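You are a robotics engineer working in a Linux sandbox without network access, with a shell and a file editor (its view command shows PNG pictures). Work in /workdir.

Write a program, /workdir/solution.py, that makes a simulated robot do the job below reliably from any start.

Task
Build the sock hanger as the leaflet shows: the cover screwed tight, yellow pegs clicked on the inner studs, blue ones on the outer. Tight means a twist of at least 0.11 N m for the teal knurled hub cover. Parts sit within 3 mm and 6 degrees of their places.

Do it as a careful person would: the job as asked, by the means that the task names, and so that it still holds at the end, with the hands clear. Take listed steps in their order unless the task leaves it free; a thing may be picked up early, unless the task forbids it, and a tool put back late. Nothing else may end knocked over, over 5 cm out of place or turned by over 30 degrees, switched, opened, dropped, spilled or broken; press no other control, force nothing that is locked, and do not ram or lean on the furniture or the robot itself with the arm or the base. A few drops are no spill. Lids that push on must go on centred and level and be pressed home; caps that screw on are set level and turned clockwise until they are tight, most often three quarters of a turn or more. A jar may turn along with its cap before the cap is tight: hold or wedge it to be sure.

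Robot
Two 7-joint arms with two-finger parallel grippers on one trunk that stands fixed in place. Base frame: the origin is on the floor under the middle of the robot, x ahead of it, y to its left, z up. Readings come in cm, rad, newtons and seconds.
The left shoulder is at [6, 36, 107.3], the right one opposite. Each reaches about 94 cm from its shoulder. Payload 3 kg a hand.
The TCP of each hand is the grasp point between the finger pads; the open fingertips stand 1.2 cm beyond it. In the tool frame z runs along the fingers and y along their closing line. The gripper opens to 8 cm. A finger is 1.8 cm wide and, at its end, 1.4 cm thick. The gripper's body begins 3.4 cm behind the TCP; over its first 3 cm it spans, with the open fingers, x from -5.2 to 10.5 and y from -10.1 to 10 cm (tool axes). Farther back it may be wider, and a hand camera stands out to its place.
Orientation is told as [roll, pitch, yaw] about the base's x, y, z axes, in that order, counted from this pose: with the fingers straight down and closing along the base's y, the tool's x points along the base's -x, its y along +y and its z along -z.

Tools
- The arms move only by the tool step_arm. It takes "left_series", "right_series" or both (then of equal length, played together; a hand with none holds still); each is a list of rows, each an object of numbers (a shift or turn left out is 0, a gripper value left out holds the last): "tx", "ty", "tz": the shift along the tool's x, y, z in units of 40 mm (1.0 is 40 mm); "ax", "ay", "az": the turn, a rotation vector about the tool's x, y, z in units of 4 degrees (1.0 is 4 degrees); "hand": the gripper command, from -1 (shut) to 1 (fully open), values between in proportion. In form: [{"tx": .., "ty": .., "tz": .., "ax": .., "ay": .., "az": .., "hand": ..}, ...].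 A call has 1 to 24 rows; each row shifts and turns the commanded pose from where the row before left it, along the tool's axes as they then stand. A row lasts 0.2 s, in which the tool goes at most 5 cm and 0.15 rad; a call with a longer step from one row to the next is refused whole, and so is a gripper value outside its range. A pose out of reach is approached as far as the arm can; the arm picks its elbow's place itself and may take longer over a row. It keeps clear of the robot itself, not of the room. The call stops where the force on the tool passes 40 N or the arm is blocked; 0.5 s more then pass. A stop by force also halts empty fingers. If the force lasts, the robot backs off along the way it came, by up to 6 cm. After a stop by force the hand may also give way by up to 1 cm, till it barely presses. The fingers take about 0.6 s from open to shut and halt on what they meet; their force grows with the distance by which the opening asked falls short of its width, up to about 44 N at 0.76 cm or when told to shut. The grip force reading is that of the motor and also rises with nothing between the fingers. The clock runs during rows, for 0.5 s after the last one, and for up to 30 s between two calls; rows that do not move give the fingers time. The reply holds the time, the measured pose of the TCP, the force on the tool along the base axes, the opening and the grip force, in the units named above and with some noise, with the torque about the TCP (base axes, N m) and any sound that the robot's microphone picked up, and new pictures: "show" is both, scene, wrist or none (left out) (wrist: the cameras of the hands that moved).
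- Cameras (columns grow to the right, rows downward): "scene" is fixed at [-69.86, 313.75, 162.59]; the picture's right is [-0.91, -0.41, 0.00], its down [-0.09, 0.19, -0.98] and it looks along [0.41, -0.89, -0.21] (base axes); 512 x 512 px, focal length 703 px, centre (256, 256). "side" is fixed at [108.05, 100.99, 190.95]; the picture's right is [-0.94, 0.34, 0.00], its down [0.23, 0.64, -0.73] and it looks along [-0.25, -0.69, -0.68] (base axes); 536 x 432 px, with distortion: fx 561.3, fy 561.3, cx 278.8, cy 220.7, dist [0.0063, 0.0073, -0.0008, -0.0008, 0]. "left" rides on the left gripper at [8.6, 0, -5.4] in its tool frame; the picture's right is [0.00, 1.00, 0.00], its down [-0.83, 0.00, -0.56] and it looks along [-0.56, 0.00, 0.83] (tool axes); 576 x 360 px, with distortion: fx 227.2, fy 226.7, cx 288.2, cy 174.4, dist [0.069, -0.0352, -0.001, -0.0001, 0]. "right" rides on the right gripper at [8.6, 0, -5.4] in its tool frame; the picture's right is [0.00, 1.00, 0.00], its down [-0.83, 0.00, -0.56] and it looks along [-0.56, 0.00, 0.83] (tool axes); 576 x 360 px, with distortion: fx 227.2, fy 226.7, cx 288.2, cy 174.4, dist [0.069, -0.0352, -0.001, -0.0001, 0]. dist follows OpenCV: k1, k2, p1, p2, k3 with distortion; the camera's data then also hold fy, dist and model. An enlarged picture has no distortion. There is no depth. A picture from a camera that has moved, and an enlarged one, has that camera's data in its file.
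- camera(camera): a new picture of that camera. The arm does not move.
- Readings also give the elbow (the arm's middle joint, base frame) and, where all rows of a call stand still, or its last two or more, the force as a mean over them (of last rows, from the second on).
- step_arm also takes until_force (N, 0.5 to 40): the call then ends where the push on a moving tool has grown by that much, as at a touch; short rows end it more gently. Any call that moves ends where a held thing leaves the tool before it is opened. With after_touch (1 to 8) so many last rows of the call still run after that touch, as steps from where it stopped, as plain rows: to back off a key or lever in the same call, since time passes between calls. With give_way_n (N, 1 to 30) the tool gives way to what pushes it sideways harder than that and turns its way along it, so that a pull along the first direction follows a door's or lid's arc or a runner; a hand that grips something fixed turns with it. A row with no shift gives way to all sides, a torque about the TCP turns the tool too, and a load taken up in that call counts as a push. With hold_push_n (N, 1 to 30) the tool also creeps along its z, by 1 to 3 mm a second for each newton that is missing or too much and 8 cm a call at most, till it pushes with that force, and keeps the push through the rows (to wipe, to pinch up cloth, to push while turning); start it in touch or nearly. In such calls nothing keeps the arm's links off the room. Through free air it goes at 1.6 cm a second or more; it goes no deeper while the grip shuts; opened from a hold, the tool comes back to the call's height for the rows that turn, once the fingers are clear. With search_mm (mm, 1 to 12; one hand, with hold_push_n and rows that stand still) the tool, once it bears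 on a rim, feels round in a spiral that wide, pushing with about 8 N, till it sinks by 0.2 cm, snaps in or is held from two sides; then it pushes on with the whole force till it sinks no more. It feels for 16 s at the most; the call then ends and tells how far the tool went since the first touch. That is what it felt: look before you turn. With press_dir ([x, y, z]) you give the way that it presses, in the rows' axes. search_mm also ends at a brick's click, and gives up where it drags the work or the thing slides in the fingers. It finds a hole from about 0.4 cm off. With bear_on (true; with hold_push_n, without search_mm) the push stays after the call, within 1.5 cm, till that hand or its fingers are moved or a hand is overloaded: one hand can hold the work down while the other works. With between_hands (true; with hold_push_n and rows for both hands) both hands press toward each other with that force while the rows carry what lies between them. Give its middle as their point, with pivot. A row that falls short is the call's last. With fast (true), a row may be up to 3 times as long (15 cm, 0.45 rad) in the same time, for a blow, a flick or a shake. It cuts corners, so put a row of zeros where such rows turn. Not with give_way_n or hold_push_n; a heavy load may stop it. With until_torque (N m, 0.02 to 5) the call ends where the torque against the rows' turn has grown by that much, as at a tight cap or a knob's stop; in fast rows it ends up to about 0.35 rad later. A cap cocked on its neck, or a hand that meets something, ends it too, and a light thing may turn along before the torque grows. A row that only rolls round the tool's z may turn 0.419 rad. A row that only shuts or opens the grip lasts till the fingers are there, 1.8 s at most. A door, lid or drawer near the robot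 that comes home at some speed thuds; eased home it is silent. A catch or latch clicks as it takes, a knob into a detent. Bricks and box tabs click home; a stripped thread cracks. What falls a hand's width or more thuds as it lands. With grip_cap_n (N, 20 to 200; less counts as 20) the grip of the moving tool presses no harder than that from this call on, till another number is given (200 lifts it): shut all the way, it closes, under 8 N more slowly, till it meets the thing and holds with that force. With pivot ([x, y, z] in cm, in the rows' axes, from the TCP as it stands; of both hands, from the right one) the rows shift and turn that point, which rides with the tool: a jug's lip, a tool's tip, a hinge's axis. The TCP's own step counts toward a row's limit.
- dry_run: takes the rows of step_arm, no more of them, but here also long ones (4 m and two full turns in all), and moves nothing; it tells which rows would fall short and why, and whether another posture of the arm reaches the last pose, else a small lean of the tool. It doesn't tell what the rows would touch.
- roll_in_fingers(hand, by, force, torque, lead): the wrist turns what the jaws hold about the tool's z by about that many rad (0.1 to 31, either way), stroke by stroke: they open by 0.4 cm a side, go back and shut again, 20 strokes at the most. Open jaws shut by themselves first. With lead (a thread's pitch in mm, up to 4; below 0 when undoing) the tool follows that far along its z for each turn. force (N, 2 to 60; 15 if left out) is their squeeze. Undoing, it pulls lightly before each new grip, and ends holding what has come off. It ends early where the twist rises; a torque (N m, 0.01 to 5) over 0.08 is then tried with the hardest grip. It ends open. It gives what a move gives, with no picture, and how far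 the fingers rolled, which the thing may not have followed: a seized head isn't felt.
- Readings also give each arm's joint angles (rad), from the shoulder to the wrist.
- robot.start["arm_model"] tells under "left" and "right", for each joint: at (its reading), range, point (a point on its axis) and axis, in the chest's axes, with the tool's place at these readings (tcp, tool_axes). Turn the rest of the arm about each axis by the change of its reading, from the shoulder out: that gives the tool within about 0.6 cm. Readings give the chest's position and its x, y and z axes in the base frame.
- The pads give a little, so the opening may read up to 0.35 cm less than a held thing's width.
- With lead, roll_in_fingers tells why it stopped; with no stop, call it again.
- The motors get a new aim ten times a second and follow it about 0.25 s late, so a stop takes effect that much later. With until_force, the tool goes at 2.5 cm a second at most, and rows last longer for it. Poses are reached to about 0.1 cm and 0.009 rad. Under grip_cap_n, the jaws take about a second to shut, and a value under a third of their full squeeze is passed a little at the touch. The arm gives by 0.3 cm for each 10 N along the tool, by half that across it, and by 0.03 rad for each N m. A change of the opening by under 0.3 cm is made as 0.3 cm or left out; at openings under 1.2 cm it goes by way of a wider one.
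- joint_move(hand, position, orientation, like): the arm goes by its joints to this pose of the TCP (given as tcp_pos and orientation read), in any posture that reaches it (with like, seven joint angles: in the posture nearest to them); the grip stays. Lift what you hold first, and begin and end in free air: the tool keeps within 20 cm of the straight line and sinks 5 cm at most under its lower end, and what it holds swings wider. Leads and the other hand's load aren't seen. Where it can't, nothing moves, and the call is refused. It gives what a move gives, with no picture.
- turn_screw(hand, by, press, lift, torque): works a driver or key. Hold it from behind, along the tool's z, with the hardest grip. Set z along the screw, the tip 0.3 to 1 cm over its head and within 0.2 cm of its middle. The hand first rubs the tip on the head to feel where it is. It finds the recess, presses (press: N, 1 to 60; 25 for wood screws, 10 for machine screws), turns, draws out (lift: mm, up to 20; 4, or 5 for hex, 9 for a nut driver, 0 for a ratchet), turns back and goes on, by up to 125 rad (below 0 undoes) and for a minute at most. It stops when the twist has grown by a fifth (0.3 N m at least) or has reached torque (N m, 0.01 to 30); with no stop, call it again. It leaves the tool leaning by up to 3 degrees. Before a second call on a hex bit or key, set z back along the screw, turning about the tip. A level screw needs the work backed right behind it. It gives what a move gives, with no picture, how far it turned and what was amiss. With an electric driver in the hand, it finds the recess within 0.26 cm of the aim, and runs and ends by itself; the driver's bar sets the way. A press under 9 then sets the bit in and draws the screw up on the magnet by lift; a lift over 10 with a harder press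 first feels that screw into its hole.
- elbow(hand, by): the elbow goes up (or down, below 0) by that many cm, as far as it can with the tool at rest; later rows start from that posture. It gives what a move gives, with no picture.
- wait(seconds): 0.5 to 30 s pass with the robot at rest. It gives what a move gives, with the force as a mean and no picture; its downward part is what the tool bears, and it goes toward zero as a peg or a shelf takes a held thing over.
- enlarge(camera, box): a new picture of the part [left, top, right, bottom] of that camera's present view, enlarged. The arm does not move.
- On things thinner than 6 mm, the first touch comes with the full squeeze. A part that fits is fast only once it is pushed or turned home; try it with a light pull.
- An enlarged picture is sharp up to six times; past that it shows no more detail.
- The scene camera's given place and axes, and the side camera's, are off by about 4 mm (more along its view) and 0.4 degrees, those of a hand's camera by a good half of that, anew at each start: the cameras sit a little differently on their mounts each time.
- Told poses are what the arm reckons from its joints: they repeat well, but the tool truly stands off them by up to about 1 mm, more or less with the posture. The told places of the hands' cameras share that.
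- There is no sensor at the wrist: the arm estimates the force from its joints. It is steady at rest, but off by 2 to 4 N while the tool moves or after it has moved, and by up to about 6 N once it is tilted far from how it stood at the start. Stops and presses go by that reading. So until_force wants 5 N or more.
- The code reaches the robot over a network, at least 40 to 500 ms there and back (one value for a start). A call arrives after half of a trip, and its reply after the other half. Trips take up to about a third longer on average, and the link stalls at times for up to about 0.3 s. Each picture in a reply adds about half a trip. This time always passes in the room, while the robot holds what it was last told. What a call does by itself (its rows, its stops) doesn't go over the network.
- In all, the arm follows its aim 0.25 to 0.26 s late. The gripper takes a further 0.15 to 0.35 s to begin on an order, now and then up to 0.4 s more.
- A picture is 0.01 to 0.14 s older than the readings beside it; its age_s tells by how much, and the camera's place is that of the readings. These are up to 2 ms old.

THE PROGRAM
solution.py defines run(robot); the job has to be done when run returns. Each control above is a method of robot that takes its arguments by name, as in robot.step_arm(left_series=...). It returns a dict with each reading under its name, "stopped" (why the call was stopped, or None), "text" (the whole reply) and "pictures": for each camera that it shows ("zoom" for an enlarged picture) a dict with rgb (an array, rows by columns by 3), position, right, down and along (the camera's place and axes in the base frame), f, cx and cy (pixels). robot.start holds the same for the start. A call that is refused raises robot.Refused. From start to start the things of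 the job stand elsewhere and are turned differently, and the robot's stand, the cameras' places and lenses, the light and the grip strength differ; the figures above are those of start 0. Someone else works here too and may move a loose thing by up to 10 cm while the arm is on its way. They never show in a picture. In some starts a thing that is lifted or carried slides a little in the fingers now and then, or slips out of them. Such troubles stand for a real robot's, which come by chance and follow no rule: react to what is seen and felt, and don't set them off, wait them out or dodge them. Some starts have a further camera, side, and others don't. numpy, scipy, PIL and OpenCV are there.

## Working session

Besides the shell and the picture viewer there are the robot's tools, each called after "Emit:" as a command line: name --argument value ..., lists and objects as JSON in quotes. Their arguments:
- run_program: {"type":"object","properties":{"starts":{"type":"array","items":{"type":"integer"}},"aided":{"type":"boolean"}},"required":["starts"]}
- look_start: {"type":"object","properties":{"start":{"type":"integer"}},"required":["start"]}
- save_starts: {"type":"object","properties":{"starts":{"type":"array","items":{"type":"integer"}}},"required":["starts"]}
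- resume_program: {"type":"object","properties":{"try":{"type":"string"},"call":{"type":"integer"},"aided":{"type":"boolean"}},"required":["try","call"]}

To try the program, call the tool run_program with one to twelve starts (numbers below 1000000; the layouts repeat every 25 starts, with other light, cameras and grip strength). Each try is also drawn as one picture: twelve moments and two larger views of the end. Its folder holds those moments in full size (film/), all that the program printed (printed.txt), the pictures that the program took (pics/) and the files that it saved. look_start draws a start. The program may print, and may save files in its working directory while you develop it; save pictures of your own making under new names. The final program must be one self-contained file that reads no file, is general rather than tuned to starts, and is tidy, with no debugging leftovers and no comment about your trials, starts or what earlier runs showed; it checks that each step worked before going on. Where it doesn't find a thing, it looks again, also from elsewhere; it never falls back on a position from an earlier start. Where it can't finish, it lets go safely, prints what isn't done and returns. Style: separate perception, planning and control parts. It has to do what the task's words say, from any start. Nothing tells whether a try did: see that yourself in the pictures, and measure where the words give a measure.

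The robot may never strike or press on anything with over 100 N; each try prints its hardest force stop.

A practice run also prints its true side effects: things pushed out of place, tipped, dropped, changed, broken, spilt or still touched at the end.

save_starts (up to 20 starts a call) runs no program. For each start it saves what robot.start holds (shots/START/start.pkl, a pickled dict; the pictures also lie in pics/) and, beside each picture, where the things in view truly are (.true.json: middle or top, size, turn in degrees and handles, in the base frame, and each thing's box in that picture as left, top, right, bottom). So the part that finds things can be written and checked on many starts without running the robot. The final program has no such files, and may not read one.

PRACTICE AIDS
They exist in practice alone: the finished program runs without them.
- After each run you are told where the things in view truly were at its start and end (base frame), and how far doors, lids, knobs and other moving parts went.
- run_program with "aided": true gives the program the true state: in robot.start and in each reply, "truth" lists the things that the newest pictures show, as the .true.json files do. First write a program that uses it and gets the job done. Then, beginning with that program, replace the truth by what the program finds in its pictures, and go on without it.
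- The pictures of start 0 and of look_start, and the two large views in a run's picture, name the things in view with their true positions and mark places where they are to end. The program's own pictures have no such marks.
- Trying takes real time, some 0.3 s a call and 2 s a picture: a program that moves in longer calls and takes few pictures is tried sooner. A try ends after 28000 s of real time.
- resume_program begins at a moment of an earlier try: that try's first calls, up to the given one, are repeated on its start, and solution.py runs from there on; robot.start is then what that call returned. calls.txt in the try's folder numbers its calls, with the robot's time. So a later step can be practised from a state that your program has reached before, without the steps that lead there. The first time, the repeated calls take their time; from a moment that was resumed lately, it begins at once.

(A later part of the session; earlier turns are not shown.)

```bash
cd /workdir; cat src/00_head.py src/10_geometry.py src/20_shapes_core.py src/25_parts.py
```

```text
"""Builds the sock hanger: six arms into the hub, the cover screwed tight, then the pegs.

Units are cm, rad and newtons. Poses are 4 x 4 matrices in the robot's base frame.
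"""

import copy
import functools
import itertools
import math

import cv2
import numpy as np
from scipy.spatial import ConvexHull
from scipy.spatial.transform import Rotation

# ============================================================================
# Geometry
# ============================================================================

UP = np.array([0.0, 0.0, 1.0])


def rotation(vector):
    return cv2.Rodrigues(np.asarray(vector, float))[0]


def rotvec(matrix):
    return Rotation.from_matrix(matrix).as_rotvec()


def frame(position=(0, 0, 0), axes=None):
    """A 4 x 4 pose."""
    pose = np.eye(4)
    pose[:3, 3] = position
    if axes is not None:
        pose[:3, :3] = axes
    return pose


def flat_frame(x, y, z, yaw):
    return frame((x, y, z), rotation((0, 0, yaw)))


def twist_frame(twist):
    return frame(twist[:3], rotation(twist[3:]))


def inverse(pose):
    return frame(-pose[:3, :3].T @ pose[:3, 3], pose[:3, :3].T)


def apply(pose, points):
    return np.asarray(points, float) @ pose[:3, :3].T + pose[:3, 3]


def shifted(pose, x=0.0, y=0.0, z=0.0):
    """The pose moved along the base axes."""
    return frame((x, y, z)) @ pose


def yaw_of(pose):
    return math.atan2(pose[1, 0], pose[0, 0])


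def wrap(angle, period=2 * math.pi):
    return (angle + period / 2) % period - period / 2


def heading(angle):
    return np.array([math.cos(angle), math.sin(angle)])


def gap(a, b):
    """Distance (cm) and angle (rad) between two poses."""
    change = inverse(a) @ b
    return np.linalg.norm(change[:3, 3]), np.linalg.norm(rotvec(change[:3, :3]))


def hull_of(points):
    """The convex outline of points seen from above."""
    return cv2.convexHull(np.ascontiguousarray(np.asarray(points)[:, :2], np.float32))[:, 0]


def depth_in(outline, point):
    """How far a point lies inside a convex outline (negative outside)."""
    return cv2.pointPolygonTest(outline, (float(point[0]), float(point[1])), True)


# ============================================================================
# Models of the parts and of the gripper
# ============================================================================


class Shape:
    """A rigid part as a union of convex pieces, with the edges that a camera can trace.

    `solids` are traced and hide what lies behind them, `marks` (flat outlines such as the
    mouth of a hole) are only traced, `screens` only hide, `bulk` only takes up room.
    """

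    def __init__(self, solids=(), marks=(), screens=(), bulk=()):
        self.pieces = list(solids) + list(screens) + list(bulk)
        self.hulls, corners, ends, normals, owners = [], [], [], [], []
        count = 0
        for points in solids:
            hull = ConvexHull(points)
            for face, beside in enumerate(hull.neighbors):
                for k, other in enumerate(beside):
                    pair = hull.equations[[face, other], :3]
                    if other > face and pair[0] @ pair[1] < 0.9999:
                        ends.append(np.delete(hull.simplices[face], k) + count)
                        normals.append(pair)
                        owners.append(len(self.hulls))
            self.hulls.append(np.unique(hull.equations.round(6), axis=0))
            corners.append(points)
            count += len(points)
        for points in marks:
            for k in range(len(points)):
                ends.append(np.array([k, (k + 1) % len(points)]) + count)
                normals.append([UP, UP])
                owners.append(-1)
            corners.append(points)
            count += len(points)
        for points in screens:
            self.hulls.append(np.unique(ConvexHull(points).equations.round(6), axis=0))
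            corners.append(points)
        self.corners = np.vstack(corners)
        self.ends, self.normals, self.owners = np.array(ends), np.array(normals), np.array(owners)
        if ends:
            self.sharp = ((self.normals[:, 0] * self.normals[:, 1]).sum(1) < 0.8) | (self.owners < 0)

    def cloud(self):
        return cloud(self.pieces)

    def hides(self, points, eye, margin=-0.004):
        """Which points (own frame) are hidden from the eye by this shape."""
        hidden = np.zeros(len(points), bool)
        for planes in self.hulls:
            start = points @ planes[:, :3].T + planes[:, 3] - margin
            slope = (planes[:, :3] @ eye + planes[:, 3] - margin) - start
            with np.errstate(divide="ignore", invalid="ignore"):
                cross = -start / slope
            enter = np.where(slope < 0, cross, 0.0).max(1)
            leave = np.where(slope >= 0, cross, 1.0).min(1)
            hidden |= np.maximum(enter, 0.0) < np.minimum(leave, 1.0)
        return hidden

    def trace(self, view, pose, blockers=(), spacing=5.0, everywhere=False):
        """Points on the visible edges: (edge index, fraction along it, own-frame point, tangent)."""
        eye = apply(inverse(pose), view.position)
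        a, b = self.corners[self.ends[:, 0]], self.corners[self.ends[:, 1]]
        facing = (self.normals * (eye - a)[:, None]).sum(2) > 0
        edges = np.flatnonzero((facing[:, 0] != facing[:, 1]) | (self.sharp & facing.all(1)))
        length = np.linalg.norm(view.project(apply(pose, a[edges])) - view.project(apply(pose, b[edges])), axis=1)
        total = np.cumsum(np.minimum(length, 2000.0))
        at = np.arange(spacing / 2, total[-1], spacing)
        which = np.searchsorted(total, at)
        part = ((total[which] - at) / np.minimum(length[which], 2000.0))[:, None]
        edges = edges[which]
        points = a[edges] + part * (b[edges] - a[edges])
        world = apply(pose, points)
        keep = view.covers(world) | everywhere
        edges, part, points, world = edges[keep], part[keep], points[keep], world[keep]
        keep = ~self.hides(points, eye)
        for k, planes in enumerate(self.hulls):
            buried = (points @ planes[:, :3].T + planes[:, 3]).max(1) < 0.005
            keep &= ~buried | (self.owners[edges] == k) | (self.owners[edges] < 0)
        for shape, place in list(blockers) + view.blockers:
            back = inverse(place)
            keep &= ~shape.hides(apply(back, world), apply(back, view.position), margin=0.06)
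        tangents = b[edges] - a[edges]
        tangents /= np.linalg.norm(tangents, axis=1, keepdims=True)
        return edges[keep], part[keep], points[keep], tangents[keep]


def box(x0, x1, y0, y1, z0, z1):
    return np.array([(x, y, z) for x in (x0, x1) for y in (y0, y1) for z in (z0, z1)], float)


def ring(radius, z, centre=(0, 0), sides=20):
    a = np.arange(sides) * 2 * math.pi / sides
    radius *= 2 / (1 + math.cos(math.pi / sides))
    return np.stack([centre[0] + radius * np.cos(a), centre[1] + radius * np.sin(a), np.full(sides, z)], 1)


def lathe(profile, centre=(0, 0), sides=20):
    """A convex body of revolution from (radius, height) pairs."""
    return np.vstack([ring(r, z, centre, sides) for r, z in profile])


def slab(outline, half):
    """An (x, z) outline drawn out to both sides in y."""
    return np.array([(x, y, z) for x, z in outline for y in (-half, half)], float)


def cloud(pieces, spacing=0.6):
    """Points all over convex pieces."""
    points = []
    for piece in pieces:
        axes = [np.linspace(a, b, 2 + int((b - a) / spacing)) for a, b in zip(piece.min(0), piece.max(0))]
        grid, planes = np.array(list(itertools.product(*axes))), ConvexHull(piece).equations
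        depth = (grid @ planes[:, :3].T + planes[:, 3]).max(1)
        points += [piece, grid[(depth < 1e-6) & (depth > -0.9 * spacing)]]
    return np.vstack(points)


# Dimensions of the parts. Each part's origin is at its underside: the hub's and the cover's on
# their axis (the hub's x along the spoke that lies 30 degrees clockwise of the hook), an arm's
# under its hole with x along it, a peg's in its socket with x across its wide side.
SPOKES = 6
HUB_RADIUS, PIN_CIRCLE, PIN_TOP, POST_TOP, HOOK_ANGLE = 4.97, 3.1, 1.27, 2.8, math.pi / 6
ARM_ROOT, ARM_MIDDLE, ARM_END, ARM_SIDE, STUD_TOP = -0.9, 5.9, 12.7, 1.4, 2.3
STUDS = {"yellow": 5.7, "blue": 11.5}
COVER_RADIUS, COVER_TOP, THREAD_PITCH, THREAD_START = 4.19, 2.1, 0.19, 2.0
PEG_TOP = 6.4
BOARD_HALF, BOARD_TOP = (9.97, 7.97), 0.8
BOARD_PINS = [np.array([x, y, BOARD_TOP]) for x in (-7.5, -2.5, 2.5, 7.5) for y in (-5.5, 0.0, 5.5)]
STAR_RADIUS = PIN_CIRCLE + ARM_END


def spoke_frame(index):
    """The place of an arm in the hub's frame."""
    return flat_frame(0, 0, 0, index * 2 * math.pi / SPOKES) @ frame((PIN_CIRCLE, 0, 0))


def seat_frame(kind, spoke):
    """The place of a part in the hub's frame."""
    if kind == "cover":
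        return frame((0, 0, ARM_SIDE))
    return spoke_frame(spoke) @ frame((STUDS[kind], 0, ARM_SIDE) if kind in STUDS else (0, 0, 0))


def hub_pieces():
    pieces = [lathe([(HUB_RADIUS, 0), (HUB_RADIUS, 0.34)], sides=32), lathe([(1.19, 0.1), (1.19, 1.26)], sides=24),
              lathe([(0.4, 0.5), (0.4, POST_TOP - 0.11), (0.3, POST_TOP - 0.02)], sides=16)]
    wedge = [(x, y, z) for x, y in ((1.72, 0), (4.585, 1.745), (4.945, 0), (4.585, -1.745)) for z in (0.1, 0.89)]
    for k in range(SPOKES):
        pieces.append(apply(spoke_frame(k), lathe([(0.36, 0.1), (0.36, 1.19), (0.28, PIN_TOP)], sides=16)))
        pieces.append(apply(flat_frame(0, 0, 0, (k + 0.5) * math.pi / 3), wedge))
    return pieces


def hook_pieces():
    pieces = [box(HUB_RADIUS, 8.6, -0.4, 0.4, 0, 0.8), lathe([(3.0, 0), (3.0, 0.8)], (11.3, 0))]
    return [apply(flat_frame(0, 0, 0, HOOK_ANGLE), piece) for piece in pieces]


def arm_pieces():
    pieces = [box(ARM_ROOT, 2.11, -0.7, 0.7, 0.4, ARM_SIDE), box(2.11, ARM_END - 0.03, -0.68, 0.68, 0.08, 1.35)]
    return pieces + [lathe([(0.3, 1.0), (0.3, 2.21), (0.22, 2.29)], (x, 0), 16) for x in STUDS.values()]


def cover_pieces():
    return [lathe([(COVER_RADIUS, 0), (COVER_RADIUS, 0.27)], sides=40),
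            lathe([(1.59, 0.1), (1.59, COVER_TOP - 0.17), (1.45, COVER_TOP - 0.04)], sides=32)]


def peg_pieces():
    jaw = [[(0.74, 1.44), (1.045, 1.44), (0.72, 3.53), (0.257, 3.53)],
           [(0.257, 3.53), (0.72, 3.53), (0.785, 4.9), (0.76, 5.0), (0.305, 5.0), (0.02, 4.55)],
           [(0.305, 5.0), (0.76, 5.0), (0.39, PEG_TOP - 0.02), (0.02, 6.08), (0.02, 5.43)]]
    spring = lathe([(0.41, -0.645), (0.41, 0.645)])[:, [0, 2, 1]] + (0, 0, 3.61)
    pieces = [lathe([(0.65, 0), (0.65, 1.21), (0.24, 1.4)], sides=24), lathe([(0.24, 1.39), (0.24, 3.3)], sides=12), spring]
    return pieces + [slab(outline, 0.59) * (side, 1, 1) for outline in jaw for side in (1, -1)]


HUB = Shape(hub_pieces(), bulk=hook_pieces())
ARM = Shape(arm_pieces(), marks=[ring(0.4, ARM_SIDE)])
STAR = Shape(hub_pieces() + [apply(spoke_frame(k), piece) for k in range(SPOKES) for piece in arm_pieces()])
COVER = Shape(cover_pieces())
PEG = Shape(peg_pieces())
BOARD = Shape([box(-BOARD_HALF[0], BOARD_HALF[0], -BOARD_HALF[1], BOARD_HALF[1], 0, BOARD_TOP)])
SHAPES = {"hub": HUB, "arm": ARM, "cover": COVER, "yellow": PEG, "blue": PEG, "board": BOARD}


class Thing:
    """A part at a place."""

    def __init__(self, kind, pose):
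        self.kind, self.shape, self.pose = kind, SHAPES[kind], pose

    @property
    def corners(self):
        return apply(self.pose, self.shape.corners)

    @property
    def outline(self):
        return hull_of(apply(self.pose, np.vstack(self.shape.pieces)))

    @property
    def middle(self):
        return apply(self.pose, (self.shape.corners.min(0) + self.shape.corners.max(0)) / 2)


# The gripper, in its tool frame.
FINGERTIP, FINGER_HALF, FINGER_THICKNESS = 1.2, 0.9, 1.4
CAMERA_HOUSING = box(2.3, 10.5, -2.2, 2.2, -9, -4.1)


def gripper_pieces(opening):
    pieces = [box(-2.3, 2.3, -10.2, 10.2, -10, -3.4), box(-5.2, -2.3, -1.8, 1.8, -8, -3.6)]
    for side in (1, -1):
        inner = opening / 2
        pad = box(-FINGER_HALF, FINGER_HALF, inner, inner + FINGER_THICKNESS, -0.6, FINGERTIP)
        stem = np.vstack([box(-0.95, 0.95, inner + 0.6, inner + 1.45, -0.7, -0.6),
                          box(-1.1, 1.1, inner + 1.0, inner + 2.65, -3.4, -2.2)])
        pieces += [pad * (1, side, 1), stem * (1, side, 1)]
    return pieces


@functools.lru_cache(maxsize=None)
def gripper_cloud(opening):
    return cloud(gripper_pieces(opening) + [CAMERA_HOUSING], 0.7)
```

```bash
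cd /workdir; cat src/30_view.py src/35_fit.py src/40_survey.py
```

```text
# ============================================================================
# Perception
# ============================================================================

GAMMA = 2.0


def even_tones(light):
    """Light on a scale on which edges in shadow count as much as bright ones."""
    return 22 * np.sqrt(255 * light ** (1 / GAMMA) + 8.0)


class View:
    """One picture with its camera; `mount` corrects the told place and axes of the camera."""

    def __init__(self, picture, mount=np.zeros(6), blockers=()):
        self.rgb = np.ascontiguousarray(picture["rgb"])
        self.told = frame(picture["position"], np.array([picture[k] for k in ("right", "down", "along")]).T)
        self.focal = np.array([picture["f"], picture.get("fy", picture["f"])], float)
        self.centre = np.array([picture["cx"], picture["cy"]], float) - 0.5
        self.dist = np.array(picture["dist"], float) if "dist" in picture else None
        self.size = np.array(self.rgb.shape[1::-1])
        self.blockers = list(blockers)
        self.light = cv2.GaussianBlur((self.rgb.astype(np.float32) / 255) ** GAMMA, (0, 0), 0.8)
        self.remount(mount)

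    def remount(self, mount):
        self.pose = self.told @ twist_frame(mount)
        self.position = self.pose[:3, 3]

    def local(self, points):
        return (points - self.position) @ self.pose[:3, :3]

    def project(self, points):
        local = self.local(np.asarray(points, float))
        depth = np.maximum(local[..., 2], 0.5)
        x, y = local[..., 0] / depth, local[..., 1] / depth
        if self.dist is not None:
            k1, k2, p1, p2, k3 = self.dist
            r2 = np.minimum(x * x + y * y, 2.4)
            gain = 1 + r2 * (k1 + r2 * (k2 + r2 * k3))
            x, y = (x * gain + 2 * p1 * x * y + p2 * (r2 + 2 * x * x),
                    y * gain + p1 * (r2 + 2 * y * y) + 2 * p2 * x * y)
        return np.stack([x, y], -1) * self.focal + self.centre

    def covers(self, points, border=4):
        pixels = self.project(points)
        return (self.local(points)[..., 2] > 1) & ((pixels > border) & (pixels < self.size - 1 - border)).all(-1)

    def scale(self, point):
        """Pixels per cm at that point."""
        return self.focal[0] / max(self.local(np.asarray(point, float))[2], 1.0)

    def sample(self, pixels, image=None):
        """Colours at an (n, m, 2) array of pixels."""
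        pixels = pixels.astype(np.float32)
        return cv2.remap(self.light if image is None else image, pixels[..., 0], pixels[..., 1],
                         cv2.INTER_LINEAR, borderMode=cv2.BORDER_REPLICATE)


def edge_normals(view, pose, points, tangents):
    """Pixels of own-frame points, and the unit vectors across and along their edges."""
    pixels = view.project(apply(pose, points))
    along = view.project(apply(pose, points + 0.01 * tangents)) - pixels
    along /= np.linalg.norm(along, axis=1, keepdims=True) + 1e-9
    return pixels, along[:, ::-1] * (1, -1), along


def find_edges(view, pixels, across, along, reach):
    """For each pixel the offset to the best image edge within reach, and that edge's strength."""
    span = int(math.ceil(reach * 1.5)) + 4
    steps = np.arange(-span, span + 1)
    line = pixels[:, None] + steps[None, :, None] * across[:, None]
    light = sum(view.sample(line + k * along[:, None]) for k in (-2.5, -1.25, 0, 1.25, 2.5)) / 5
    rows = np.arange(len(pixels))
    strength, slope = (np.linalg.norm(p[:, 2:] - p[:, :-2], axis=2) / 2 for p in (even_tones(light), light))
    middle = strength[:, 2:-2]
    peak = (middle >= strength[:, 1:-3]) & (middle >= strength[:, 3:-1])
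    merit = np.where(peak, middle, 0) * np.exp(-(steps[3:-3] / reach) ** 2)
    best = merit.argmax(1) + 2
    found = np.where(merit.max(1) > 0, strength[rows, best], 0.0)
    best += slope[rows[:, None], best[:, None] + (-1, 0, 1)].argmax(1) - 1
    left, middle, right = (slope[rows, best + k] for k in (-1, 0, 1))
    fine = np.clip(0.5 * (left - right) / np.minimum(left - 2 * middle + right, -1e-7), -0.5, 0.5)
    return steps[best + 1] + fine, found


class Fit:
    """A fitted pose; `support` is the share of the part's visible edges that the picture confirms."""

    def __init__(self, pose, support, count):
        self.pose, self.support, self.count = pose, support, count


ON_TABLE = (2.0, 2.0, 0.03, 0.0, 0.0, 0.3)
ROUND = (2.0, 2.0, 0.03, 0.0, 0.0, 0.0)
STAGES = (0.3, 0.2, 0.12, 0.07, 0.04, 0.03)


def match_edges(shape, pose, view, reach, blockers=()):
    """Own-frame edge points with their pixels, normals, offsets to the image edges and weights."""
    points, tangents = shape.trace(view, pose, blockers, spacing=4.0)[2:]
    if len(points) == 0:
        return None
    pixels, across, along = edge_normals(view, pose, points, tangents)
    reach = max(reach * view.scale(apply(pose, points.mean(0))), 1.6)
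    offset, strength = find_edges(view, pixels, across, along, reach)
    return points, pixels, across, offset, np.clip((strength - 1.5) / 6, 0, 1), reach


def robust_step(slopes, offsets, weights, widths, drift, sigma):
    """The parameter step that best explains the offsets, under a Gaussian prior."""
    step = np.zeros(len(sigma))
    for _ in range(5):
        weight = weights / (1 + ((offsets - slopes @ step) / widths) ** 2) ** 2 / (20 + 10 * widths ** 2)
        step = np.linalg.solve(slopes.T @ (slopes * weight[:, None]) + np.diag(sigma ** -2.0),
                               slopes.T @ (weight * offsets) - drift / sigma ** 2)
    return step


def fit_pose(shape, start, views, sigma=ON_TABLE, stages=STAGES, blockers=(), basis=np.eye(4)):
    """Refines a pose on image edges; sigma is the freedom along and about the axes of a basis in the part's frame."""
    sigma = np.array(sigma, float)
    free = np.flatnonzero(sigma)
    twist = np.zeros(6)

    def placed(change):
        return start @ basis @ twist_frame(change) @ inverse(basis)

    for reach in stages:
        rows = []
        for view in views:
            found = match_edges(shape, placed(twist), view, reach, blockers)
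            if found:
                points, pixels, across, offset, weight, width = found
                slopes = [((view.project(apply(placed(twist + 1e-4 * np.eye(6)[k]), points)) - pixels) * across).sum(1)
                          for k in free]
                rows.append((np.array(slopes).T / 1e-4, offset, weight, np.full(len(offset), 0.5 * width)))
        if not rows:
            return Fit(start, 0.0, 0)
        twist[free] += robust_step(*map(np.concatenate, zip(*rows)), twist[free], sigma[free])
    return rate_pose(shape, placed(twist), views, blockers)


def rate_pose(shape, pose, views, blockers=()):
    hits = []
    for view in views:
        found = match_edges(shape, pose, view, 0.12, blockers)
        if found:
            hits.append(found[4] * (np.abs(found[3]) < max(0.4 * found[5], 1.0)))
    hits = np.concatenate(hits) if hits else np.zeros(0)
    return Fit(pose, float(hits.mean()) if len(hits) else 0.0, len(hits))


def search_pose(shape, start, view, spans, step, blockers=(), basis=np.eye(4), lever=5.0):
    """The best pose on a grid round the start; spans are half widths along and about the axes of the basis."""
    points, tangents = shape.trace(view, start, blockers, spacing=6.0)[2:]
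    if len(points) < 10:
        return start
    pick = np.linspace(0, len(points) - 1, min(len(points), 300)).astype(int)
    points, tangents = points[pick], tangents[pick]
    across = edge_normals(view, start, points, tangents)[1].astype(np.float32)
    blur = max(0.5 * step * view.scale(apply(start, points.mean(0))), 0.7)
    image = cv2.GaussianBlur(even_tones(view.light), (0, 0), blur)
    slope_u, slope_v = (cv2.Sobel(image, cv2.CV_32F, a, b) * (blur / 8) for a, b in ((1, 0), (0, 1)))
    axes = [np.linspace(-span, span, 2 * int(math.ceil(span * (1 if k < 3 else lever) / step)) + 1)
            for k, span in enumerate(spans)]
    shifts = np.array(list(itertools.product(*axes[:3])))
    best = (-np.inf, start)
    for turn in itertools.product(*axes[3:]):
        turned = apply(inverse(basis), points) @ rotation(turn).T
        pixels = view.project(apply(start @ basis, turned[None] + shifts[:, None]))
        du, dv = view.sample(pixels, slope_u), view.sample(pixels, slope_v)
        square = np.linalg.norm(du * across[:, :1] + dv * across[:, 1:], axis=2)
        skew = np.linalg.norm(du * across[:, 1:] - dv * across[:, :1], axis=2)
        score = (np.maximum(square - skew, 0) / (square + 10)).mean(1)
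        k = score.argmax()
        if score[k] > best[0]:
            best = (score[k], start @ basis @ frame(shifts[k], rotation(turn)) @ inverse(basis))
    return best[1]


def fit_mount(shape, poses, views, mount):
    """The camera's error on its mount, and the part's pose, from several views of one resting part."""
    count = len(views)
    sigma = np.array([0.3] * 3 + [0.004] * 3 + [3.0, 3.0, 3.0, 0.5] + [0.03] * (3 * count))
    start = poses[0]
    state = np.concatenate([mount, np.zeros(4 + 3 * count)])

    def arrange(values, k):
        views[k].remount(values[:6])
        return shifted(start @ flat_frame(*values[6:10]), *values[10 + 3 * k:13 + 3 * k])

    for stage, reach in enumerate((0.06, 0.08, 0.06, 0.04, 0.03, 0.03)):
        rows = []
        for k, view in enumerate(views):
            pose = arrange(state, k)
            points, pixels, across, offset, weight, width = match_edges(shape, pose if stage else poses[k], view, reach)
            target = pixels + offset[:, None] * across
            pixels = view.project(apply(pose, points))
            slopes = []
            for nudge in 1e-4 * np.eye(len(state)):
                moved = apply(arrange(state + nudge, k), points)
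                slopes.append(((view.project(moved) - pixels) * across).sum(1) / 1e-4)
            rows.append((np.array(slopes).T, ((target - pixels) * across).sum(1), weight,
                         np.full(len(offset), 0.5 * width if stage else 15.0)))
        state += robust_step(*map(np.concatenate, zip(*rows)), state, sigma)
    for view in views:
        view.remount(state[:6])
    return state[:6], start @ flat_frame(*state[6:10])


HUES = {"wood": (12, 34, 0.5), "yellow": (36, 62, 0.5), "teal": (168, 203, 0.25), "blue": (208, 245, 0.4)}

# Maps of the table top: rows run along x, columns along y.
MAP_CORNER, MAP_CELL, MAP_SIZE = np.array([42.0, -62.0]), 0.2, (320, 620)
MAP_POINTS = MAP_CORNER + MAP_CELL * np.indices(MAP_SIZE).transpose(1, 2, 0)


def map_value(layer, points):
    cells = np.clip(((points[..., :2] - MAP_CORNER) / MAP_CELL).round().astype(int), 0, np.array(MAP_SIZE) - 1)
    return layer[cells[..., 0], cells[..., 1]]


def map_paint(layer, outline, value):
    cv2.fillConvexPoly(layer, ((outline - MAP_CORNER) / MAP_CELL).round().astype(np.int32)[:, ::-1], value)


def map_peak(layer):
    return MAP_POINTS[np.unravel_index(layer.argmax(), layer.shape)]


def map_disc(diameter):
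    return cv2.getStructuringElement(cv2.MORPH_ELLIPSE, (int(diameter / MAP_CELL) | 1,) * 2)


def map_blobs(mask):
    """The points of each connected patch, the largest first."""
    count, labels = cv2.connectedComponents(mask.astype(np.uint8))
    return sorted((MAP_POINTS[labels == k] for k in range(1, count)), key=len, reverse=True)


def silhouette(view, things, margin):
    """The pixels that (shape, pose) pairs cover, widened by `margin` pixels."""
    mask = np.zeros(view.rgb.shape[:2], np.uint8)
    for shape, pose in things:
        for piece in shape.pieces:
            points = apply(pose, piece)
            points = points[view.local(points)[:, 2] > 0.5]
            if len(points) > 2:
                cv2.fillConvexPoly(mask, cv2.convexHull(view.project(points).round().astype(np.int32)), 1)
    return cv2.dilate(mask, np.ones((2 * margin + 1,) * 2, np.uint8)) > 0


def colour_layers(view):
    """Pictures of where each of the parts' colours shows, balanced on the grey of the table."""
    rgb = 255 * view.light ** (1 / GAMMA)
    pale = np.ptp(rgb, axis=2) < 0.3 * rgb.max(2)
    grey = np.median(rgb[pale & (rgb.max(2) > 35)], axis=0) if pale.mean() > 0.1 else np.full(3, 90.0)
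    hue, saturation, value = cv2.split(cv2.cvtColor((rgb / grey).astype(np.float32), cv2.COLOR_RGB2HSV))
    layers = {name: (hue > low) & (hue < high) & (saturation > least) & (value > 0.15)
              for name, (low, high, least) in HUES.items()}
    layers["grey"] = (saturation < 0.13) & (value > 0.4)
    layers["white"] = np.log(np.clip((rgb / grey).min(2), 0.6, 4.0))
    layers["open"] = ~silhouette(view, view.blockers, 6)
    return {name: layer.astype(np.float32) for name, layer in layers.items()}


class Survey:
    """Pictures from above, merged into maps of the table top."""

    def __init__(self, views, table=None):
        self.views = views
        self.layers = [colour_layers(view) for view in views]
        self.table = self.measure_table() if table is None else table
        self.top = self.find_top()
        self.backdrop = self.find_backdrop()
        inside = np.zeros(MAP_SIZE, np.uint8)
        map_paint(inside, self.top + (-6, 0), 1)
        self.field = (inside > 0) & (self.backdrop == 0)

    def stack(self, name, z, stride=1):
        """One layer of every picture laid on the level z, and where each picture shows that level."""
        grid = MAP_POINTS[::stride, ::stride]
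        points = np.dstack([grid, np.full(grid.shape[:2], z)])
        values, seen = [], []
        for view, layers in zip(self.views, self.layers):
            pixels = view.project(points)
            values.append(view.sample(pixels, layers[name]))
            seen.append(view.sample(pixels, layers["open"]) * view.covers(points))
        return np.array(values), np.array(seen, np.float32)

    def merged(self, name, height):
        """The layer at a height over the table; pictures from straight above count most."""
        values, seen = self.stack(name, self.table + height)
        for weight, view in zip(seen, self.views):
            slant = ((MAP_POINTS - view.position[:2]) ** 2).sum(2) / (view.position[2] - self.table) ** 2
            weight /= (1 + slant) ** 4
        return (values * seen).sum(0) / (seen.sum(0) + 1e-6)

    def share(self, name, bodies):
        """For each row of points the share that shows the colour, over all pictures that hold it."""
        shown, seen = 0.0, 1e-6
        for view, layers in zip(self.views, self.layers):
            pixels = view.project(bodies)
            weight = view.sample(pixels, layers["open"]) * view.covers(bodies)
            shown, seen = shown + (view.sample(pixels, layers[name]) * weight).sum(1), seen + weight.sum(1)
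        return shown / seen

    def nearest_views(self, point, count=2):
        views = [view for view in self.views if view.covers(point, 30)]
        return sorted(views, key=lambda view: np.linalg.norm(view.position - point))[:count]

    def measure_table(self):
        """The level at which the teal parts of all pictures fall on each other."""
        def agreement(z):
            values, seen = self.stack("teal", z + 0.7, stride=2)
            shared = (values * seen).sum(0)
            return (shared ** 2 - ((values * seen) ** 2).sum(0)).sum() / ((shared * (seen.sum(0) - 1)).sum() + 1)

        coarse = max(np.arange(62.0, 88.0), key=agreement)
        return max(coarse + np.arange(-0.8, 0.9, 0.2), key=agreement)

    def find_top(self):
        """The outline of the table top: its near edge, and as far as its grey goes to both sides."""
        grey = self.merged("grey", 0)
        ys = np.arange(-45.0, 45.0, 0.5)

        def contrast(edge):
            line = np.stack([edge[0] + edge[1] * ys, ys], 1)
            return sum(np.sign(d) * map_value(grey, line + (d, 0)).mean() for d in (-2.0, -1.0, -0.3, 0.3, 1.0, 2.0))

        x, slope = max(itertools.product(np.arange(45.0, 66.0, 0.2), np.arange(-0.12, 0.121, 0.01)), key=contrast)
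        rows = (MAP_POINTS[:, 0, 0] > x + 3) & (MAP_POINTS[:, 0, 0] < x + 25)
        ys = MAP_POINTS[0, grey[rows].mean(0) > 0.6, 1]
        far = MAP_POINTS[-1, 0, 0]
        return hull_of([(x + slope * y + ahead, y) for y in (ys.min(), ys.max()) for ahead in (0, far - x)])

    def find_backdrop(self):
        """Heights of what stands along the far side, the leaflet above all, taken as a steep ramp."""
        other = (self.merged("white", 0) > 0.4) | (self.merged("yellow", 0) > 0.5)
        other = cv2.morphologyEx(other.astype(np.uint8), cv2.MORPH_OPEN, map_disc(2.6))
        mask = np.zeros(MAP_SIZE, np.uint8)
        for points in map_blobs(other):
            if points[:, 0].max() > MAP_POINTS[-1, 0, 0] - 3:
                map_paint(mask, hull_of(np.vstack([points, points + (20, 0)])), 1)
        return np.minimum(1.5 * MAP_CELL * cv2.distanceTransform(mask, cv2.DIST_L2, 5), 30)

    def discs(self):
        """The teal discs as (centre, radius, direction of a hook or None)."""
        teal = ((self.merged("teal", 0.6) > 0.5) & self.field).astype(np.uint8)
        depth = MAP_CELL * cv2.distanceTransform(cv2.morphologyEx(teal, cv2.MORPH_CLOSE, map_disc(2.4)), cv2.DIST_L2, 5)
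        discs = []
        while depth.max() > 3.0:
            radius = float(depth.max())
            near = np.linalg.norm(MAP_POINTS - map_peak(depth), axis=2) < radius + 1
            centre = MAP_POINTS[near & (depth > radius - 0.5)].mean(0)
            depth[near] = 0
            angles = np.radians(np.arange(0, 360, 2.0))
            rays = centre + np.stack([np.cos(angles), np.sin(angles)], 1)[:, None] * np.arange(5.8, 8.0, 0.2)[:, None]
            along = map_value(teal, rays).mean(1)
            rod = np.maximum(along - np.maximum(np.roll(along, 7), np.roll(along, -7)), 0) ** 4
            discs.append((centre, radius, float(np.angle(rod @ np.exp(1j * angles))) if rod.max() > 0.1 else None))
        return discs

    def bars(self, count, spared=()):
        """Up to `count` white bars of an arm's size, as arm poses; `spared` outlines are left out."""
        white = self.merged("white", 1.2)
        ridge = np.clip(cv2.morphologyEx(white, cv2.MORPH_TOPHAT, map_disc(3.4)) / 0.45, 0, 1).astype(np.float32)
        ridge *= self.field
        for outline in spared:
            map_paint(ridge, outline, 0)
        offsets = (np.indices((75, 75)).transpose(1, 2, 0) - 37) * MAP_CELL
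        angles = np.radians(np.arange(0, 180, 3.0))
        scores = []
        for angle in angles:
            along, across = np.abs(offsets @ heading(angle)), np.abs(offsets @ heading(angle + math.pi / 2))
            core, flank = (along < 6.9) & (across < 0.6), (along < 6.9) & (across > 1.1) & (across < 1.7)
            scores.append(cv2.filter2D(ridge, -1, (core / core.sum() - 0.7 * flank / flank.sum()).astype(np.float32)))
        scores, bars = np.array(scores), []
        while scores.max() > 0.45 and len(bars) < count:
            k, *cell = np.unravel_index(scores.argmax(), scores.shape)
            middle, angle = MAP_POINTS[tuple(cell)], angles[k]
            offset = MAP_POINTS - middle
            taken = (np.abs(offset @ heading(angle)) < 9) & (np.abs(offset @ heading(angle + math.pi / 2)) < 1.2)
            for j in np.flatnonzero(np.abs(wrap(angles - angle, math.pi)) < 0.35):
                scores[j][taken] = 0
            if depth_in(self.top, middle) > -1:
                bars.append(self.arm_on_bar(white, middle, angle))
        return bars

    def arm_on_bar(self, white, middle, angle):
        """The arm's pose, its hole being the darker of the bar's two ends."""
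        poses = [flat_frame(*middle, self.table, angle + turn) @ frame((-ARM_MIDDLE, 0, 0)) for turn in (0, math.pi)]
        pose = fit_pose(ARM, poses[0], self.nearest_views(np.append(middle, self.table)), basis=frame((ARM_MIDDLE, 0, 0))).pose
        poses = [pose, pose @ flat_frame(2 * ARM_MIDDLE, 0, 0, math.pi)]
        hole = [(x, y, 0) for x in (-0.2, 0, 0.2) for y in (-0.15, 0.15)]
        return min(poses, key=lambda pose: map_value(white, apply(pose, hole)).mean())

    def board(self):
        """The pose of the wooden board that the pegs stand on, or None."""
        values, seen = self.stack("wood", self.table + BOARD_TOP)
        wood = cv2.morphologyEx(((values * seen).max(0) > 0.6).astype(np.uint8), cv2.MORPH_OPEN, map_disc(0.8))
        for points in map_blobs(cv2.morphologyEx(wood * self.field, cv2.MORPH_CLOSE, map_disc(2.4))):
            centre, size, angle = cv2.minAreaRect(points.astype(np.float32))
            if min(size) > 1.5 * BOARD_HALF[1] and max(size) < 2.6 * BOARD_HALF[0]:
                pose = flat_frame(*centre, self.table, math.radians(angle + 90 * (size[0] < size[1])))
                return fit_pose(BOARD, pose, self.nearest_views(pose[:3, 3]), stages=(0.6,) + STAGES).pose
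        return None

    def standing_peg(self, pose):
        """The peg that stands near this pose, or None."""
        shifts = np.array(list(itertools.product(np.arange(-0.6, 0.7, 0.2), np.arange(-0.6, 0.7, 0.2), [0.0])))
        body = np.array([(x, y, z) for x in (-0.45, 0.45) for y in (-0.3, 0.3) for z in (2.4, 3.0, 4.2, 5.0, 5.8)])
        shares = {colour: self.share(colour, apply(pose, shifts[:, None] + body)) for colour in STUDS}
        colour = max(shares, key=lambda name: shares[name].max())
        return Thing(colour, pose) if shares[colour].max() > 0.68 else None
```

```bash
cd /workdir; cat src/42_bench.py src/45_plan.py
```

```text
class Bench:
    """What is known to be on the table, and which places of the hanger are filled."""

    def __init__(self):
        self.table = self.top = self.backdrop = self.hub = self.board = None
        self.loose = []
        self.filled = set()

    def seat(self, kind, spoke=0):
        return self.hub.pose @ seat_frame(kind, spoke)

    def vacant(self, kind):
        return [k for k in range(1 if kind == "cover" else SPOKES) if (kind, k) not in self.filled]

    def supply(self, kind):
        return [thing for thing in self.loose if thing.kind == kind]

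    def fitted(self):
        return [Thing(kind, self.seat(kind, spoke)) for kind, spoke in sorted(self.filled)]

    def others(self):
        """Everything but the hanger."""
        return self.loose + [self.board] * (self.board is not None)

    def things(self, without=None):
        return [thing for thing in [self.hub] + self.fitted() + self.others() if thing is not without]

    def blockers(self, target):
        """The things that may hide a part of the target."""
        return [(thing.shape, thing.pose) for thing in self.things(target) if thing.kind != "board"
                and 0.6 < np.linalg.norm(thing.middle - target.middle) < 16]

    def relevel(self, table):
        """Takes a better measure of the table's height."""
        for thing in self.others():
            thing.pose = shifted(thing.pose, z=table - self.table)
        self.table = table

    def read(self, survey, held=None):
        """Takes over what a survey shows; tells whether it holds the hub."""
        discs = sorted(survey.discs(), key=lambda disc: -disc[1] - (disc[2] is not None))
        if not discs or (discs[0][2] is None and (self.hub is None or discs[0][1] < 4.5)):
            return False
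        self.read_hub(survey, *discs[0])
        self.top, self.backdrop = survey.top, survey.backdrop
        wanted = {kind: len(self.vacant(kind)) - (kind == held) for kind in ("arm", "cover", *STUDS)}
        self.loose = []
        for centre, _, _ in discs[1:1 + wanted["cover"]]:
            pose = flat_frame(*centre, self.table, 0)
            self.loose.append(Thing("cover", fit_pose(COVER, pose, survey.nearest_views(pose[:3, 3]), ROUND).pose))
        spared = [thing.outline for thing in self.fitted() if thing.kind == "arm"]
        self.loose += [Thing("arm", pose) for pose in survey.bars(wanted["arm"], spared)]
        pose = survey.board()
        self.board = None if pose is None else Thing("board", pose)
        if self.board:
            self.loose += filter(None, (survey.standing_peg(pose @ frame(pin)) for pin in BOARD_PINS))
        return True

    def read_hub(self, survey, centre, radius, hook):
        yaw = yaw_of(self.hub.pose) if hook is None else hook - HOOK_ANGLE
        self.hub = Thing("hub", flat_frame(*centre, survey.table, yaw))
        freedom = (1, 1, 1.0 if self.table is None else 0, 0, 0, 0.05)
        self.hub.pose = fit_pose(HUB, self.hub.pose, survey.nearest_views(self.hub.middle, 4), freedom,
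                                 (0.6, 0.45) + STAGES, self.blockers(self.hub)).pose
        self.table = survey.table = self.hub.pose[2, 3]


# ============================================================================
# Planning
# ============================================================================

FINGERS_DOWN = np.diag([-1.0, 1.0, -1.0])
CAMERA_IN_TOOL = frame((8.6, 0, -5.4), np.array([[0, 1, 0], [-0.8267, 0, -0.5626], [-0.5626, 0, 0.8267]]).T)
ALL_ROUND = np.radians(np.arange(0, 360, 15))
ARM_HOLD, KNOB_HOLD, PEG_HOLD = 3.3, 2.0, 4.7


def tool_pose(position, yaw, lean=0.0):
    """Fingers down, the camera on the side opposite to `yaw`; a lean lifts the camera's side."""
    return frame(position, rotation((0, 0, yaw)) @ rotation((0, lean, 0)) @ FINGERS_DOWN)


def tool_angles(pose):
    """The yaw and the lean of a tool pose."""
    yaw = math.atan2(-pose[0, 1], pose[1, 1])
    return yaw, math.atan2(-heading(yaw) @ pose[:2, 2], -pose[2, 2])


def vantage(point, yaw, lean, distance):
    """The tool pose from which the camera looks straight at a point."""
    camera = tool_pose((0, 0, 0), yaw, lean) @ CAMERA_IN_TOOL
    return tool_pose(point - apply(camera, (0, 0, distance)), yaw, lean)


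class Reach:
    """Where one arm can put its tool."""

    def __init__(self, shoulder):
        self.shoulder = shoulder
        self.sign = math.copysign(1.0, shoulder[1])

    def middle_yaw(self, position):
        """The tool's yaw at which the last joint stands in the middle of its range."""
        return math.atan2(position[1] - self.shoulder[1], position[0] - self.shoulder[0]) - 0.785 * self.sign

    def wrist_turn(self, pose):
        return wrap(tool_angles(pose)[0] - self.middle_yaw(pose[:3, 3]))

    def slack(self, pose):
        """How many cm are left before the arm is stretched."""
        flange = pose[:3, 3] - 20.7 * pose[:3, 2] - self.shoulder
        along = flange @ pose[:3, 2]
        return 71.9 - math.hypot(math.sqrt(max(flange @ flange - along ** 2, 0.0)) - 8.8, along)

    def strain(self, pose):
        """A cost that grows toward the arm's limits and is infinite beyond them."""
        slack, turn = self.slack(pose), abs(self.wrist_turn(pose))
        if slack < 0.9 or turn > 2.72:
            return math.inf
        return 0.4 * max(3.5 - slack, 0) + 2 * max(turn - 2.4, 0)

    def drawn_in(self, pose, slack=1.5):
        """The pose, moved toward the shoulder as far as it takes to reach it."""
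        toward = self.shoulder[:2] - pose[:2, 3]
        for _ in range(200):
            if self.slack(pose) >= slack:
                break
            pose = shifted(pose, *(0.2 * toward / np.linalg.norm(toward)))
        return pose

    def path(self, start, goal, step):
        """Poses from start to goal, turning the wrist the way that its range allows."""
        (yaw0, lean0), (yaw1, lean1) = tool_angles(start), tool_angles(goal)
        turn = self.wrist_turn(goal) - self.wrist_turn(start) + self.middle_yaw(goal[:3, 3]) - self.middle_yaw(start[:3, 3])
        rolls = [rotvec(tool_pose(p[:3, 3], *tool_angles(p))[:3, :3].T @ p[:3, :3]) for p in (start, goal)]
        shift = goal[:3, 3] - start[:3, 3]
        angle = math.hypot(turn, lean1 - lean0) + np.linalg.norm(rolls[1] - rolls[0])
        count = max(1, math.ceil(np.linalg.norm(shift) / step), math.ceil(angle / min(0.14, 0.06 * step)))
        slack = min(self.slack(start), self.slack(goal), 1.8) - 0.3
        while True:
            poses = [self.drawn_in(tool_pose(start[:3, 3] + t * shift, yaw0 + t * turn, lean0 + t * (lean1 - lean0))
                                   @ frame(axes=rotation(rolls[0] + t * (rolls[1] - rolls[0]))), slack)
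                     for t in np.arange(1, count + 1) / count]
            if all(gap(a, b)[0] < 4.9 for a, b in zip([start] + poses, poses)):
                return poses
            count += 2


class Terrain:
    """The heights of the table and of some things on it, each widened by a margin."""

    def __init__(self, bench, things, margin):
        heights = np.zeros(MAP_SIZE, np.float32)
        pieces = [apply(thing.pose, piece) for thing in things for piece in thing.shape.pieces]
        for piece in sorted(pieces, key=lambda points: points[:, 2].max()):
            map_paint(heights, hull_of(piece), float(piece[:, 2].max() - bench.table))
        self.table = bench.table
        self.heights = cv2.dilate(np.maximum(heights, bench.backdrop), map_disc(2 * margin + 0.1))

    def clearance(self, points):
        return float((points[:, 2] - self.table - map_value(self.heights, points)).min())

    def bare(self, points):
        return not map_value(self.heights, points).any()

    def elbow_room(self):
        """A map of the distance to the nearest thing."""
        return MAP_CELL * cv2.distanceTransform((self.heights == 0).astype(np.uint8), cv2.DIST_L2, 5)


class Grip:
    """A way to hold a part: the tool's pose in the part's frame, the jaws' opening before and their width on it."""

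    def __init__(self, pose, opening, width, cost=0.0):
        self.pose, self.opening, self.width, self.cost = pose, opening, width, cost


def tip_height(lean):
    """How far the TCP stands above the lowest corner of the fingertips."""
    return FINGERTIP * math.cos(lean) + FINGER_HALF * abs(math.sin(lean))


def side_grip(along=ARM_HOLD, yaw=0.0, lean=0.0, cost=0.0):
    return Grip(tool_pose((along, 0, 0.35 + tip_height(lean)), yaw, lean), 2.4, 1.33, cost)


def stud_grip(yaw, lean):
    corner = np.append(0.45 * heading(yaw) + (STUDS["yellow"], 0), ARM_SIDE + 0.12)
    position = corner - apply(tool_pose((0, 0, 0), yaw, lean), (-FINGER_HALF, 0, FINGERTIP))
    return Grip(tool_pose(position, yaw, lean), 2.2, 0.5, 3 + 6 * lean)


def knob_grip(yaw, lean=0.0):
    return Grip(tool_pose((0, 0, KNOB_HOLD + 0.5 * abs(lean)), yaw, lean), 4.6, 3.08, 8 * abs(lean))


PEG_GRIPS = [Grip(tool_pose((0, 0, PEG_HOLD), yaw, lean), 2.7, 1.65, 8 * abs(lean))
             for yaw in (math.pi / 2, -math.pi / 2) for lean in np.arange(-0.25, 0.51, 0.05)]
PEG_GRIPS += [Grip(tool_pose((0, 0, PEG_HOLD), yaw), 2.3, 1.14, 2.0) for yaw in (0, math.pi)]
CARRY_GRIPS = {
    "hub": [Grip(tool_pose((0, 0, 1.75 + tip_height(lean)), yaw, lean), 3.0, 0.72, 8 * lean)
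            for yaw in ALL_ROUND for lean in (0.0, 0.1, 0.2, 0.3, 0.4)],
    "arm": [side_grip(along, yaw, lean, abs(along - ARM_MIDDLE) / 4 + 5 * lean)
            for along in (ARM_MIDDLE, 3.3, 8.6, 1.0, 11.0) for yaw in (0, math.pi) for lean in (0.0, 0.2, 0.4)]
    + [stud_grip(yaw, lean) for yaw in ALL_ROUND for lean in np.arange(0.1, 0.75, 0.07)],
    "cover": [knob_grip(yaw, lean) for yaw in ALL_ROUND for lean in (0.0, 0.15, 0.3, 0.45)],
    "yellow": PEG_GRIPS,
    "blue": PEG_GRIPS,
}
FIT_GRIPS = {"arm": [side_grip()], "cover": [knob_grip(yaw) for yaw in ALL_ROUND], "yellow": PEG_GRIPS, "blue": PEG_GRIPS}
# The knob of the screwed-on cover, held so that the gripper's body lies between two spokes and
# the camera rides above the pegs.
HANGER_GRIPS = [Grip(tool_pose((0, 0, ARM_SIDE + 2.2), k * math.pi / 3, 0.13), 4.6, 3.08) for k in range(SPOKES)]


class Transfer:
    """A plan: this hand takes that thing by this grip and brings it to the goal."""

    def __init__(self, cost, hand, thing, grip, goal, spoke):
        self.cost, self.hand, self.thing, self.grip, self.goal, self.spoke = cost, hand, thing, grip, goal, spoke


def plan_transfer(hands, thing, grips, goals, at_start, at_goal):
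    """The cheapest way to bring a thing to one of the goals, given as (pose, cost, spoke); None if there is none."""
    options = []
    for hand, grip in itertools.product(hands, grips):
        start = thing.pose @ grip.pose
        cost = grip.cost + hand.reach.strain(start)
        if cost == math.inf or start[2, 2] > -0.6:
            continue
        turn = hand.reach.wrist_turn(start)
        cost += 0.1 * abs(turn - hand.reach.wrist_turn(hand.pose))
        for goal, extra, spoke in goals:
            end = goal @ grip.pose
            total = cost + extra + hand.reach.strain(end) + 0.15 * abs(hand.reach.wrist_turn(end) - turn)
            if total < math.inf:
                options.append(Transfer(total, hand, thing, grip, goal, spoke))
    for option in sorted(options, key=lambda option: option.cost):
        points = apply(option.grip.pose, gripper_cloud(option.grip.opening))
        if at_start.clearance(apply(thing.pose, points)) > 0.1 and at_goal.clearance(apply(option.goal, points)) > 0.1:
            return option
    return None


def cheapest(plans):
    return min(filter(None, plans), key=lambda plan: plan.cost, default=None)


def distance_to(thing, point):
    return -depth_in(thing.outline, point)


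def footprint(things):
    return np.vstack([apply(thing.pose, thing.shape.cloud) for thing in things])


def plan_fitting(bench, hand, thing):
    """How to bring a loose part to a vacant place of the hanger, or None."""
    goals = []
    around = Terrain(bench, [other for other in bench.others() if other is not thing], 0.6)
    for spoke in bench.vacant(thing.kind):
        seat = bench.seat(thing.kind, spoke)
        if thing.kind == "cover":
            goals += [(seat @ flat_frame(0, 0, 0, yaw), 0.0, spoke) for yaw in ALL_ROUND[::3]]
        elif thing.kind == "arm" and around.bare(apply(seat, ARM.cloud)):
            goals.append((seat, 0.05 * distance_to(thing, bench.hub.middle), spoke))
        elif thing.kind in STUDS and depth_in(bench.top, seat[:2, 3]) > 1.0:
            goals += [(seat @ flat_frame(0, 0, 0, yaw), 0.0, spoke) for yaw in (0, math.pi)]
    at_start = Terrain(bench, bench.things(thing), 0.2)
    at_goal = at_start if thing.kind in STUDS else around
    return plan_transfer([hand], thing, FIT_GRIPS[thing.kind], goals, at_start, at_goal)


def free_spots(bench, hand, thing, site):
    """Places, as goals, where a thing lies clear of the hanger's site and the hand can take it for fitting."""
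    around = Terrain(bench, bench.things(thing), 1.0)
    grips = FIT_GRIPS[thing.kind]
    yaws = [yaw_of(thing.pose)] + [-math.pi / 2, math.pi / 2, 0.0] * (thing.kind != "cover")
    spots = []
    for x, y, yaw in itertools.product(np.arange(54.0, 84.0, 2.5), np.arange(-46.0, 52.0, 2.5), yaws):
        pose = flat_frame(x, y, bench.table, yaw)
        points = apply(pose, thing.shape.cloud)
        if (np.linalg.norm(points[:, :2] - site[:2, 3], axis=1).min() > STAR_RADIUS + 2.5 and around.bare(points)
                and min(depth_in(bench.top, p) for p in hull_of(points)) > 2):
            way = np.linalg.norm(apply(pose, thing.shape.corners.mean(0)) - thing.corners.mean(0))
            spots.append((pose, 0.1 * way + abs(wrap(yaw - yaws[0])), None))
    spots.sort(key=lambda spot: spot[1])
    usable = (spot for spot in spots if any(
        hand.reach.strain(spot[0] @ grip.pose) < 0.3
        and around.clearance(apply(spot[0] @ grip.pose, gripper_cloud(grip.opening))) > 0.1 for grip in grips))
    return list(itertools.islice(usable, 25))


def site_cost(bench, left, right, pose, room):
    """How ill a pose of the hub suits the work that is left; `room` maps the distance to what must stay."""
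    centre = pose[:3, 3]
    spare, inside = map_value(room, centre) - STAR_RADIUS, depth_in(bench.top, centre)
    if spare < 0.7 or inside < 9:
        return math.inf
    knob = tool_pose(centre + (ARM_SIDE + KNOB_HOLD) * UP, right.middle_yaw(centre))
    cost = 2 * max(2.5 - spare, 0) + 0.5 * max(STAR_RADIUS - 1 - inside, 0) + 3 * right.strain(knob)
    cost += sum(left.strain(pose @ spoke_frame(k) @ FIT_GRIPS["arm"][0].pose) for k in bench.vacant("arm"))
    return cost


def standing_room(bench):
    """The distance to the things that are not to be moved out of the way."""
    return Terrain(bench, [thing for thing in bench.others() if thing.kind == "board"], 0).elbow_room()


def plan_site(bench, left, right):
    """The pose of the hub at which both hands can work on the hanger and it has room to turn, or None."""
    room = standing_room(bench)
    around = Terrain(bench, bench.others(), 1.0)
    now = bench.hub.pose
    sites = []
    for x, y in itertools.product(np.arange(60.0, 73.0), np.arange(-8.0, 20.0)):
        crowd = sum(np.clip(STAR_RADIUS + 1 - distance_to(thing, (x, y)), 0, 12) * (0.04 if thing.kind == "arm" else 0.2)
                    for thing in bench.loose)
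        poses = [flat_frame(x, y, now[2, 3], yaw) for yaw in np.radians(np.arange(0, 60, 5))]
        costs = [site_cost(bench, left, right, pose, room) for pose in poses]
        if min(costs) < math.inf:
            sites.append((min(costs) + crowd + 0.02 * math.dist((x, y), now[:2, 3]), poses[int(np.argmin(costs))]))
    options = []
    for cost, site in sorted(sites, key=lambda site: site[0])[:30]:
        for k in range(SPOKES):
            pose = site @ flat_frame(0, 0, 0, k * math.pi / 3)
            points = apply(pose @ inverse(now), footprint([bench.hub] + bench.fitted()))
            overhang = max(-min(depth_in(bench.top, p) for p in hull_of(points)), 0)
            turn = abs(wrap(yaw_of(pose) - yaw_of(now)))
            options.append((cost + site_cost(bench, left, right, pose, room) + 0.3 * turn + 0.2 * overhang
                            + 3 * (not around.bare(points)), pose))
    cost, pose = min(options, key=lambda option: option[0], default=(math.inf, None))
    return pose if cost < math.inf else None


def plan_turn(bench, hand, kind):
    """The pose to which to turn the hanger so that many vacant studs of a kind come within reach, or None."""
    def easy(seat):
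        tools = [seat @ tool_pose((0, 0, PEG_HOLD), yaw) for yaw in (math.pi / 2, -math.pi / 2)]
        return depth_in(bench.top, seat[:2, 3]) > 2 and min(map(hand.reach.strain, tools)) < 0.3

    def merit(pose):
        counts = {colour: sum(easy(pose @ seat_frame(colour, k)) for k in bench.vacant(colour)) for colour in STUDS}
        return 10 * counts[kind] + sum(counts.values()) - 0.2 * gap(bench.hub.pose, pose)[1]

    poses = [bench.hub.pose @ flat_frame(0, 0, 0, angle) for angle in np.radians(np.arange(-175, 180, 10)) if abs(angle) > 0.2]
    for pose in sorted(poses, key=merit, reverse=True):
        turned = copy.copy(bench)
        turned.hub = Thing("hub", pose)
        plan = cheapest(plan_fitting(turned, hand, thing) for thing in bench.supply(kind))
        if plan and hand.reach.strain(plan.goal @ plan.grip.pose) < 0.6 and depth_in(bench.top, plan.goal[:2, 3]) > 2:
            return pose
    return None


def plan_route(reach, start, goal, points, terrain):
    """Waypoints up, across and down that keep the tool's points above the terrain."""
    level = max(pose[2, 3] + 0.9 - terrain.clearance(apply(pose, points)) for pose in [start] + reach.path(start, goal, 1.2))
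    route = [shifted(pose, z=level - pose[2, 3]) for pose in (start, goal) if level > pose[2, 3] + 0.05]
    return route + [goal]
```

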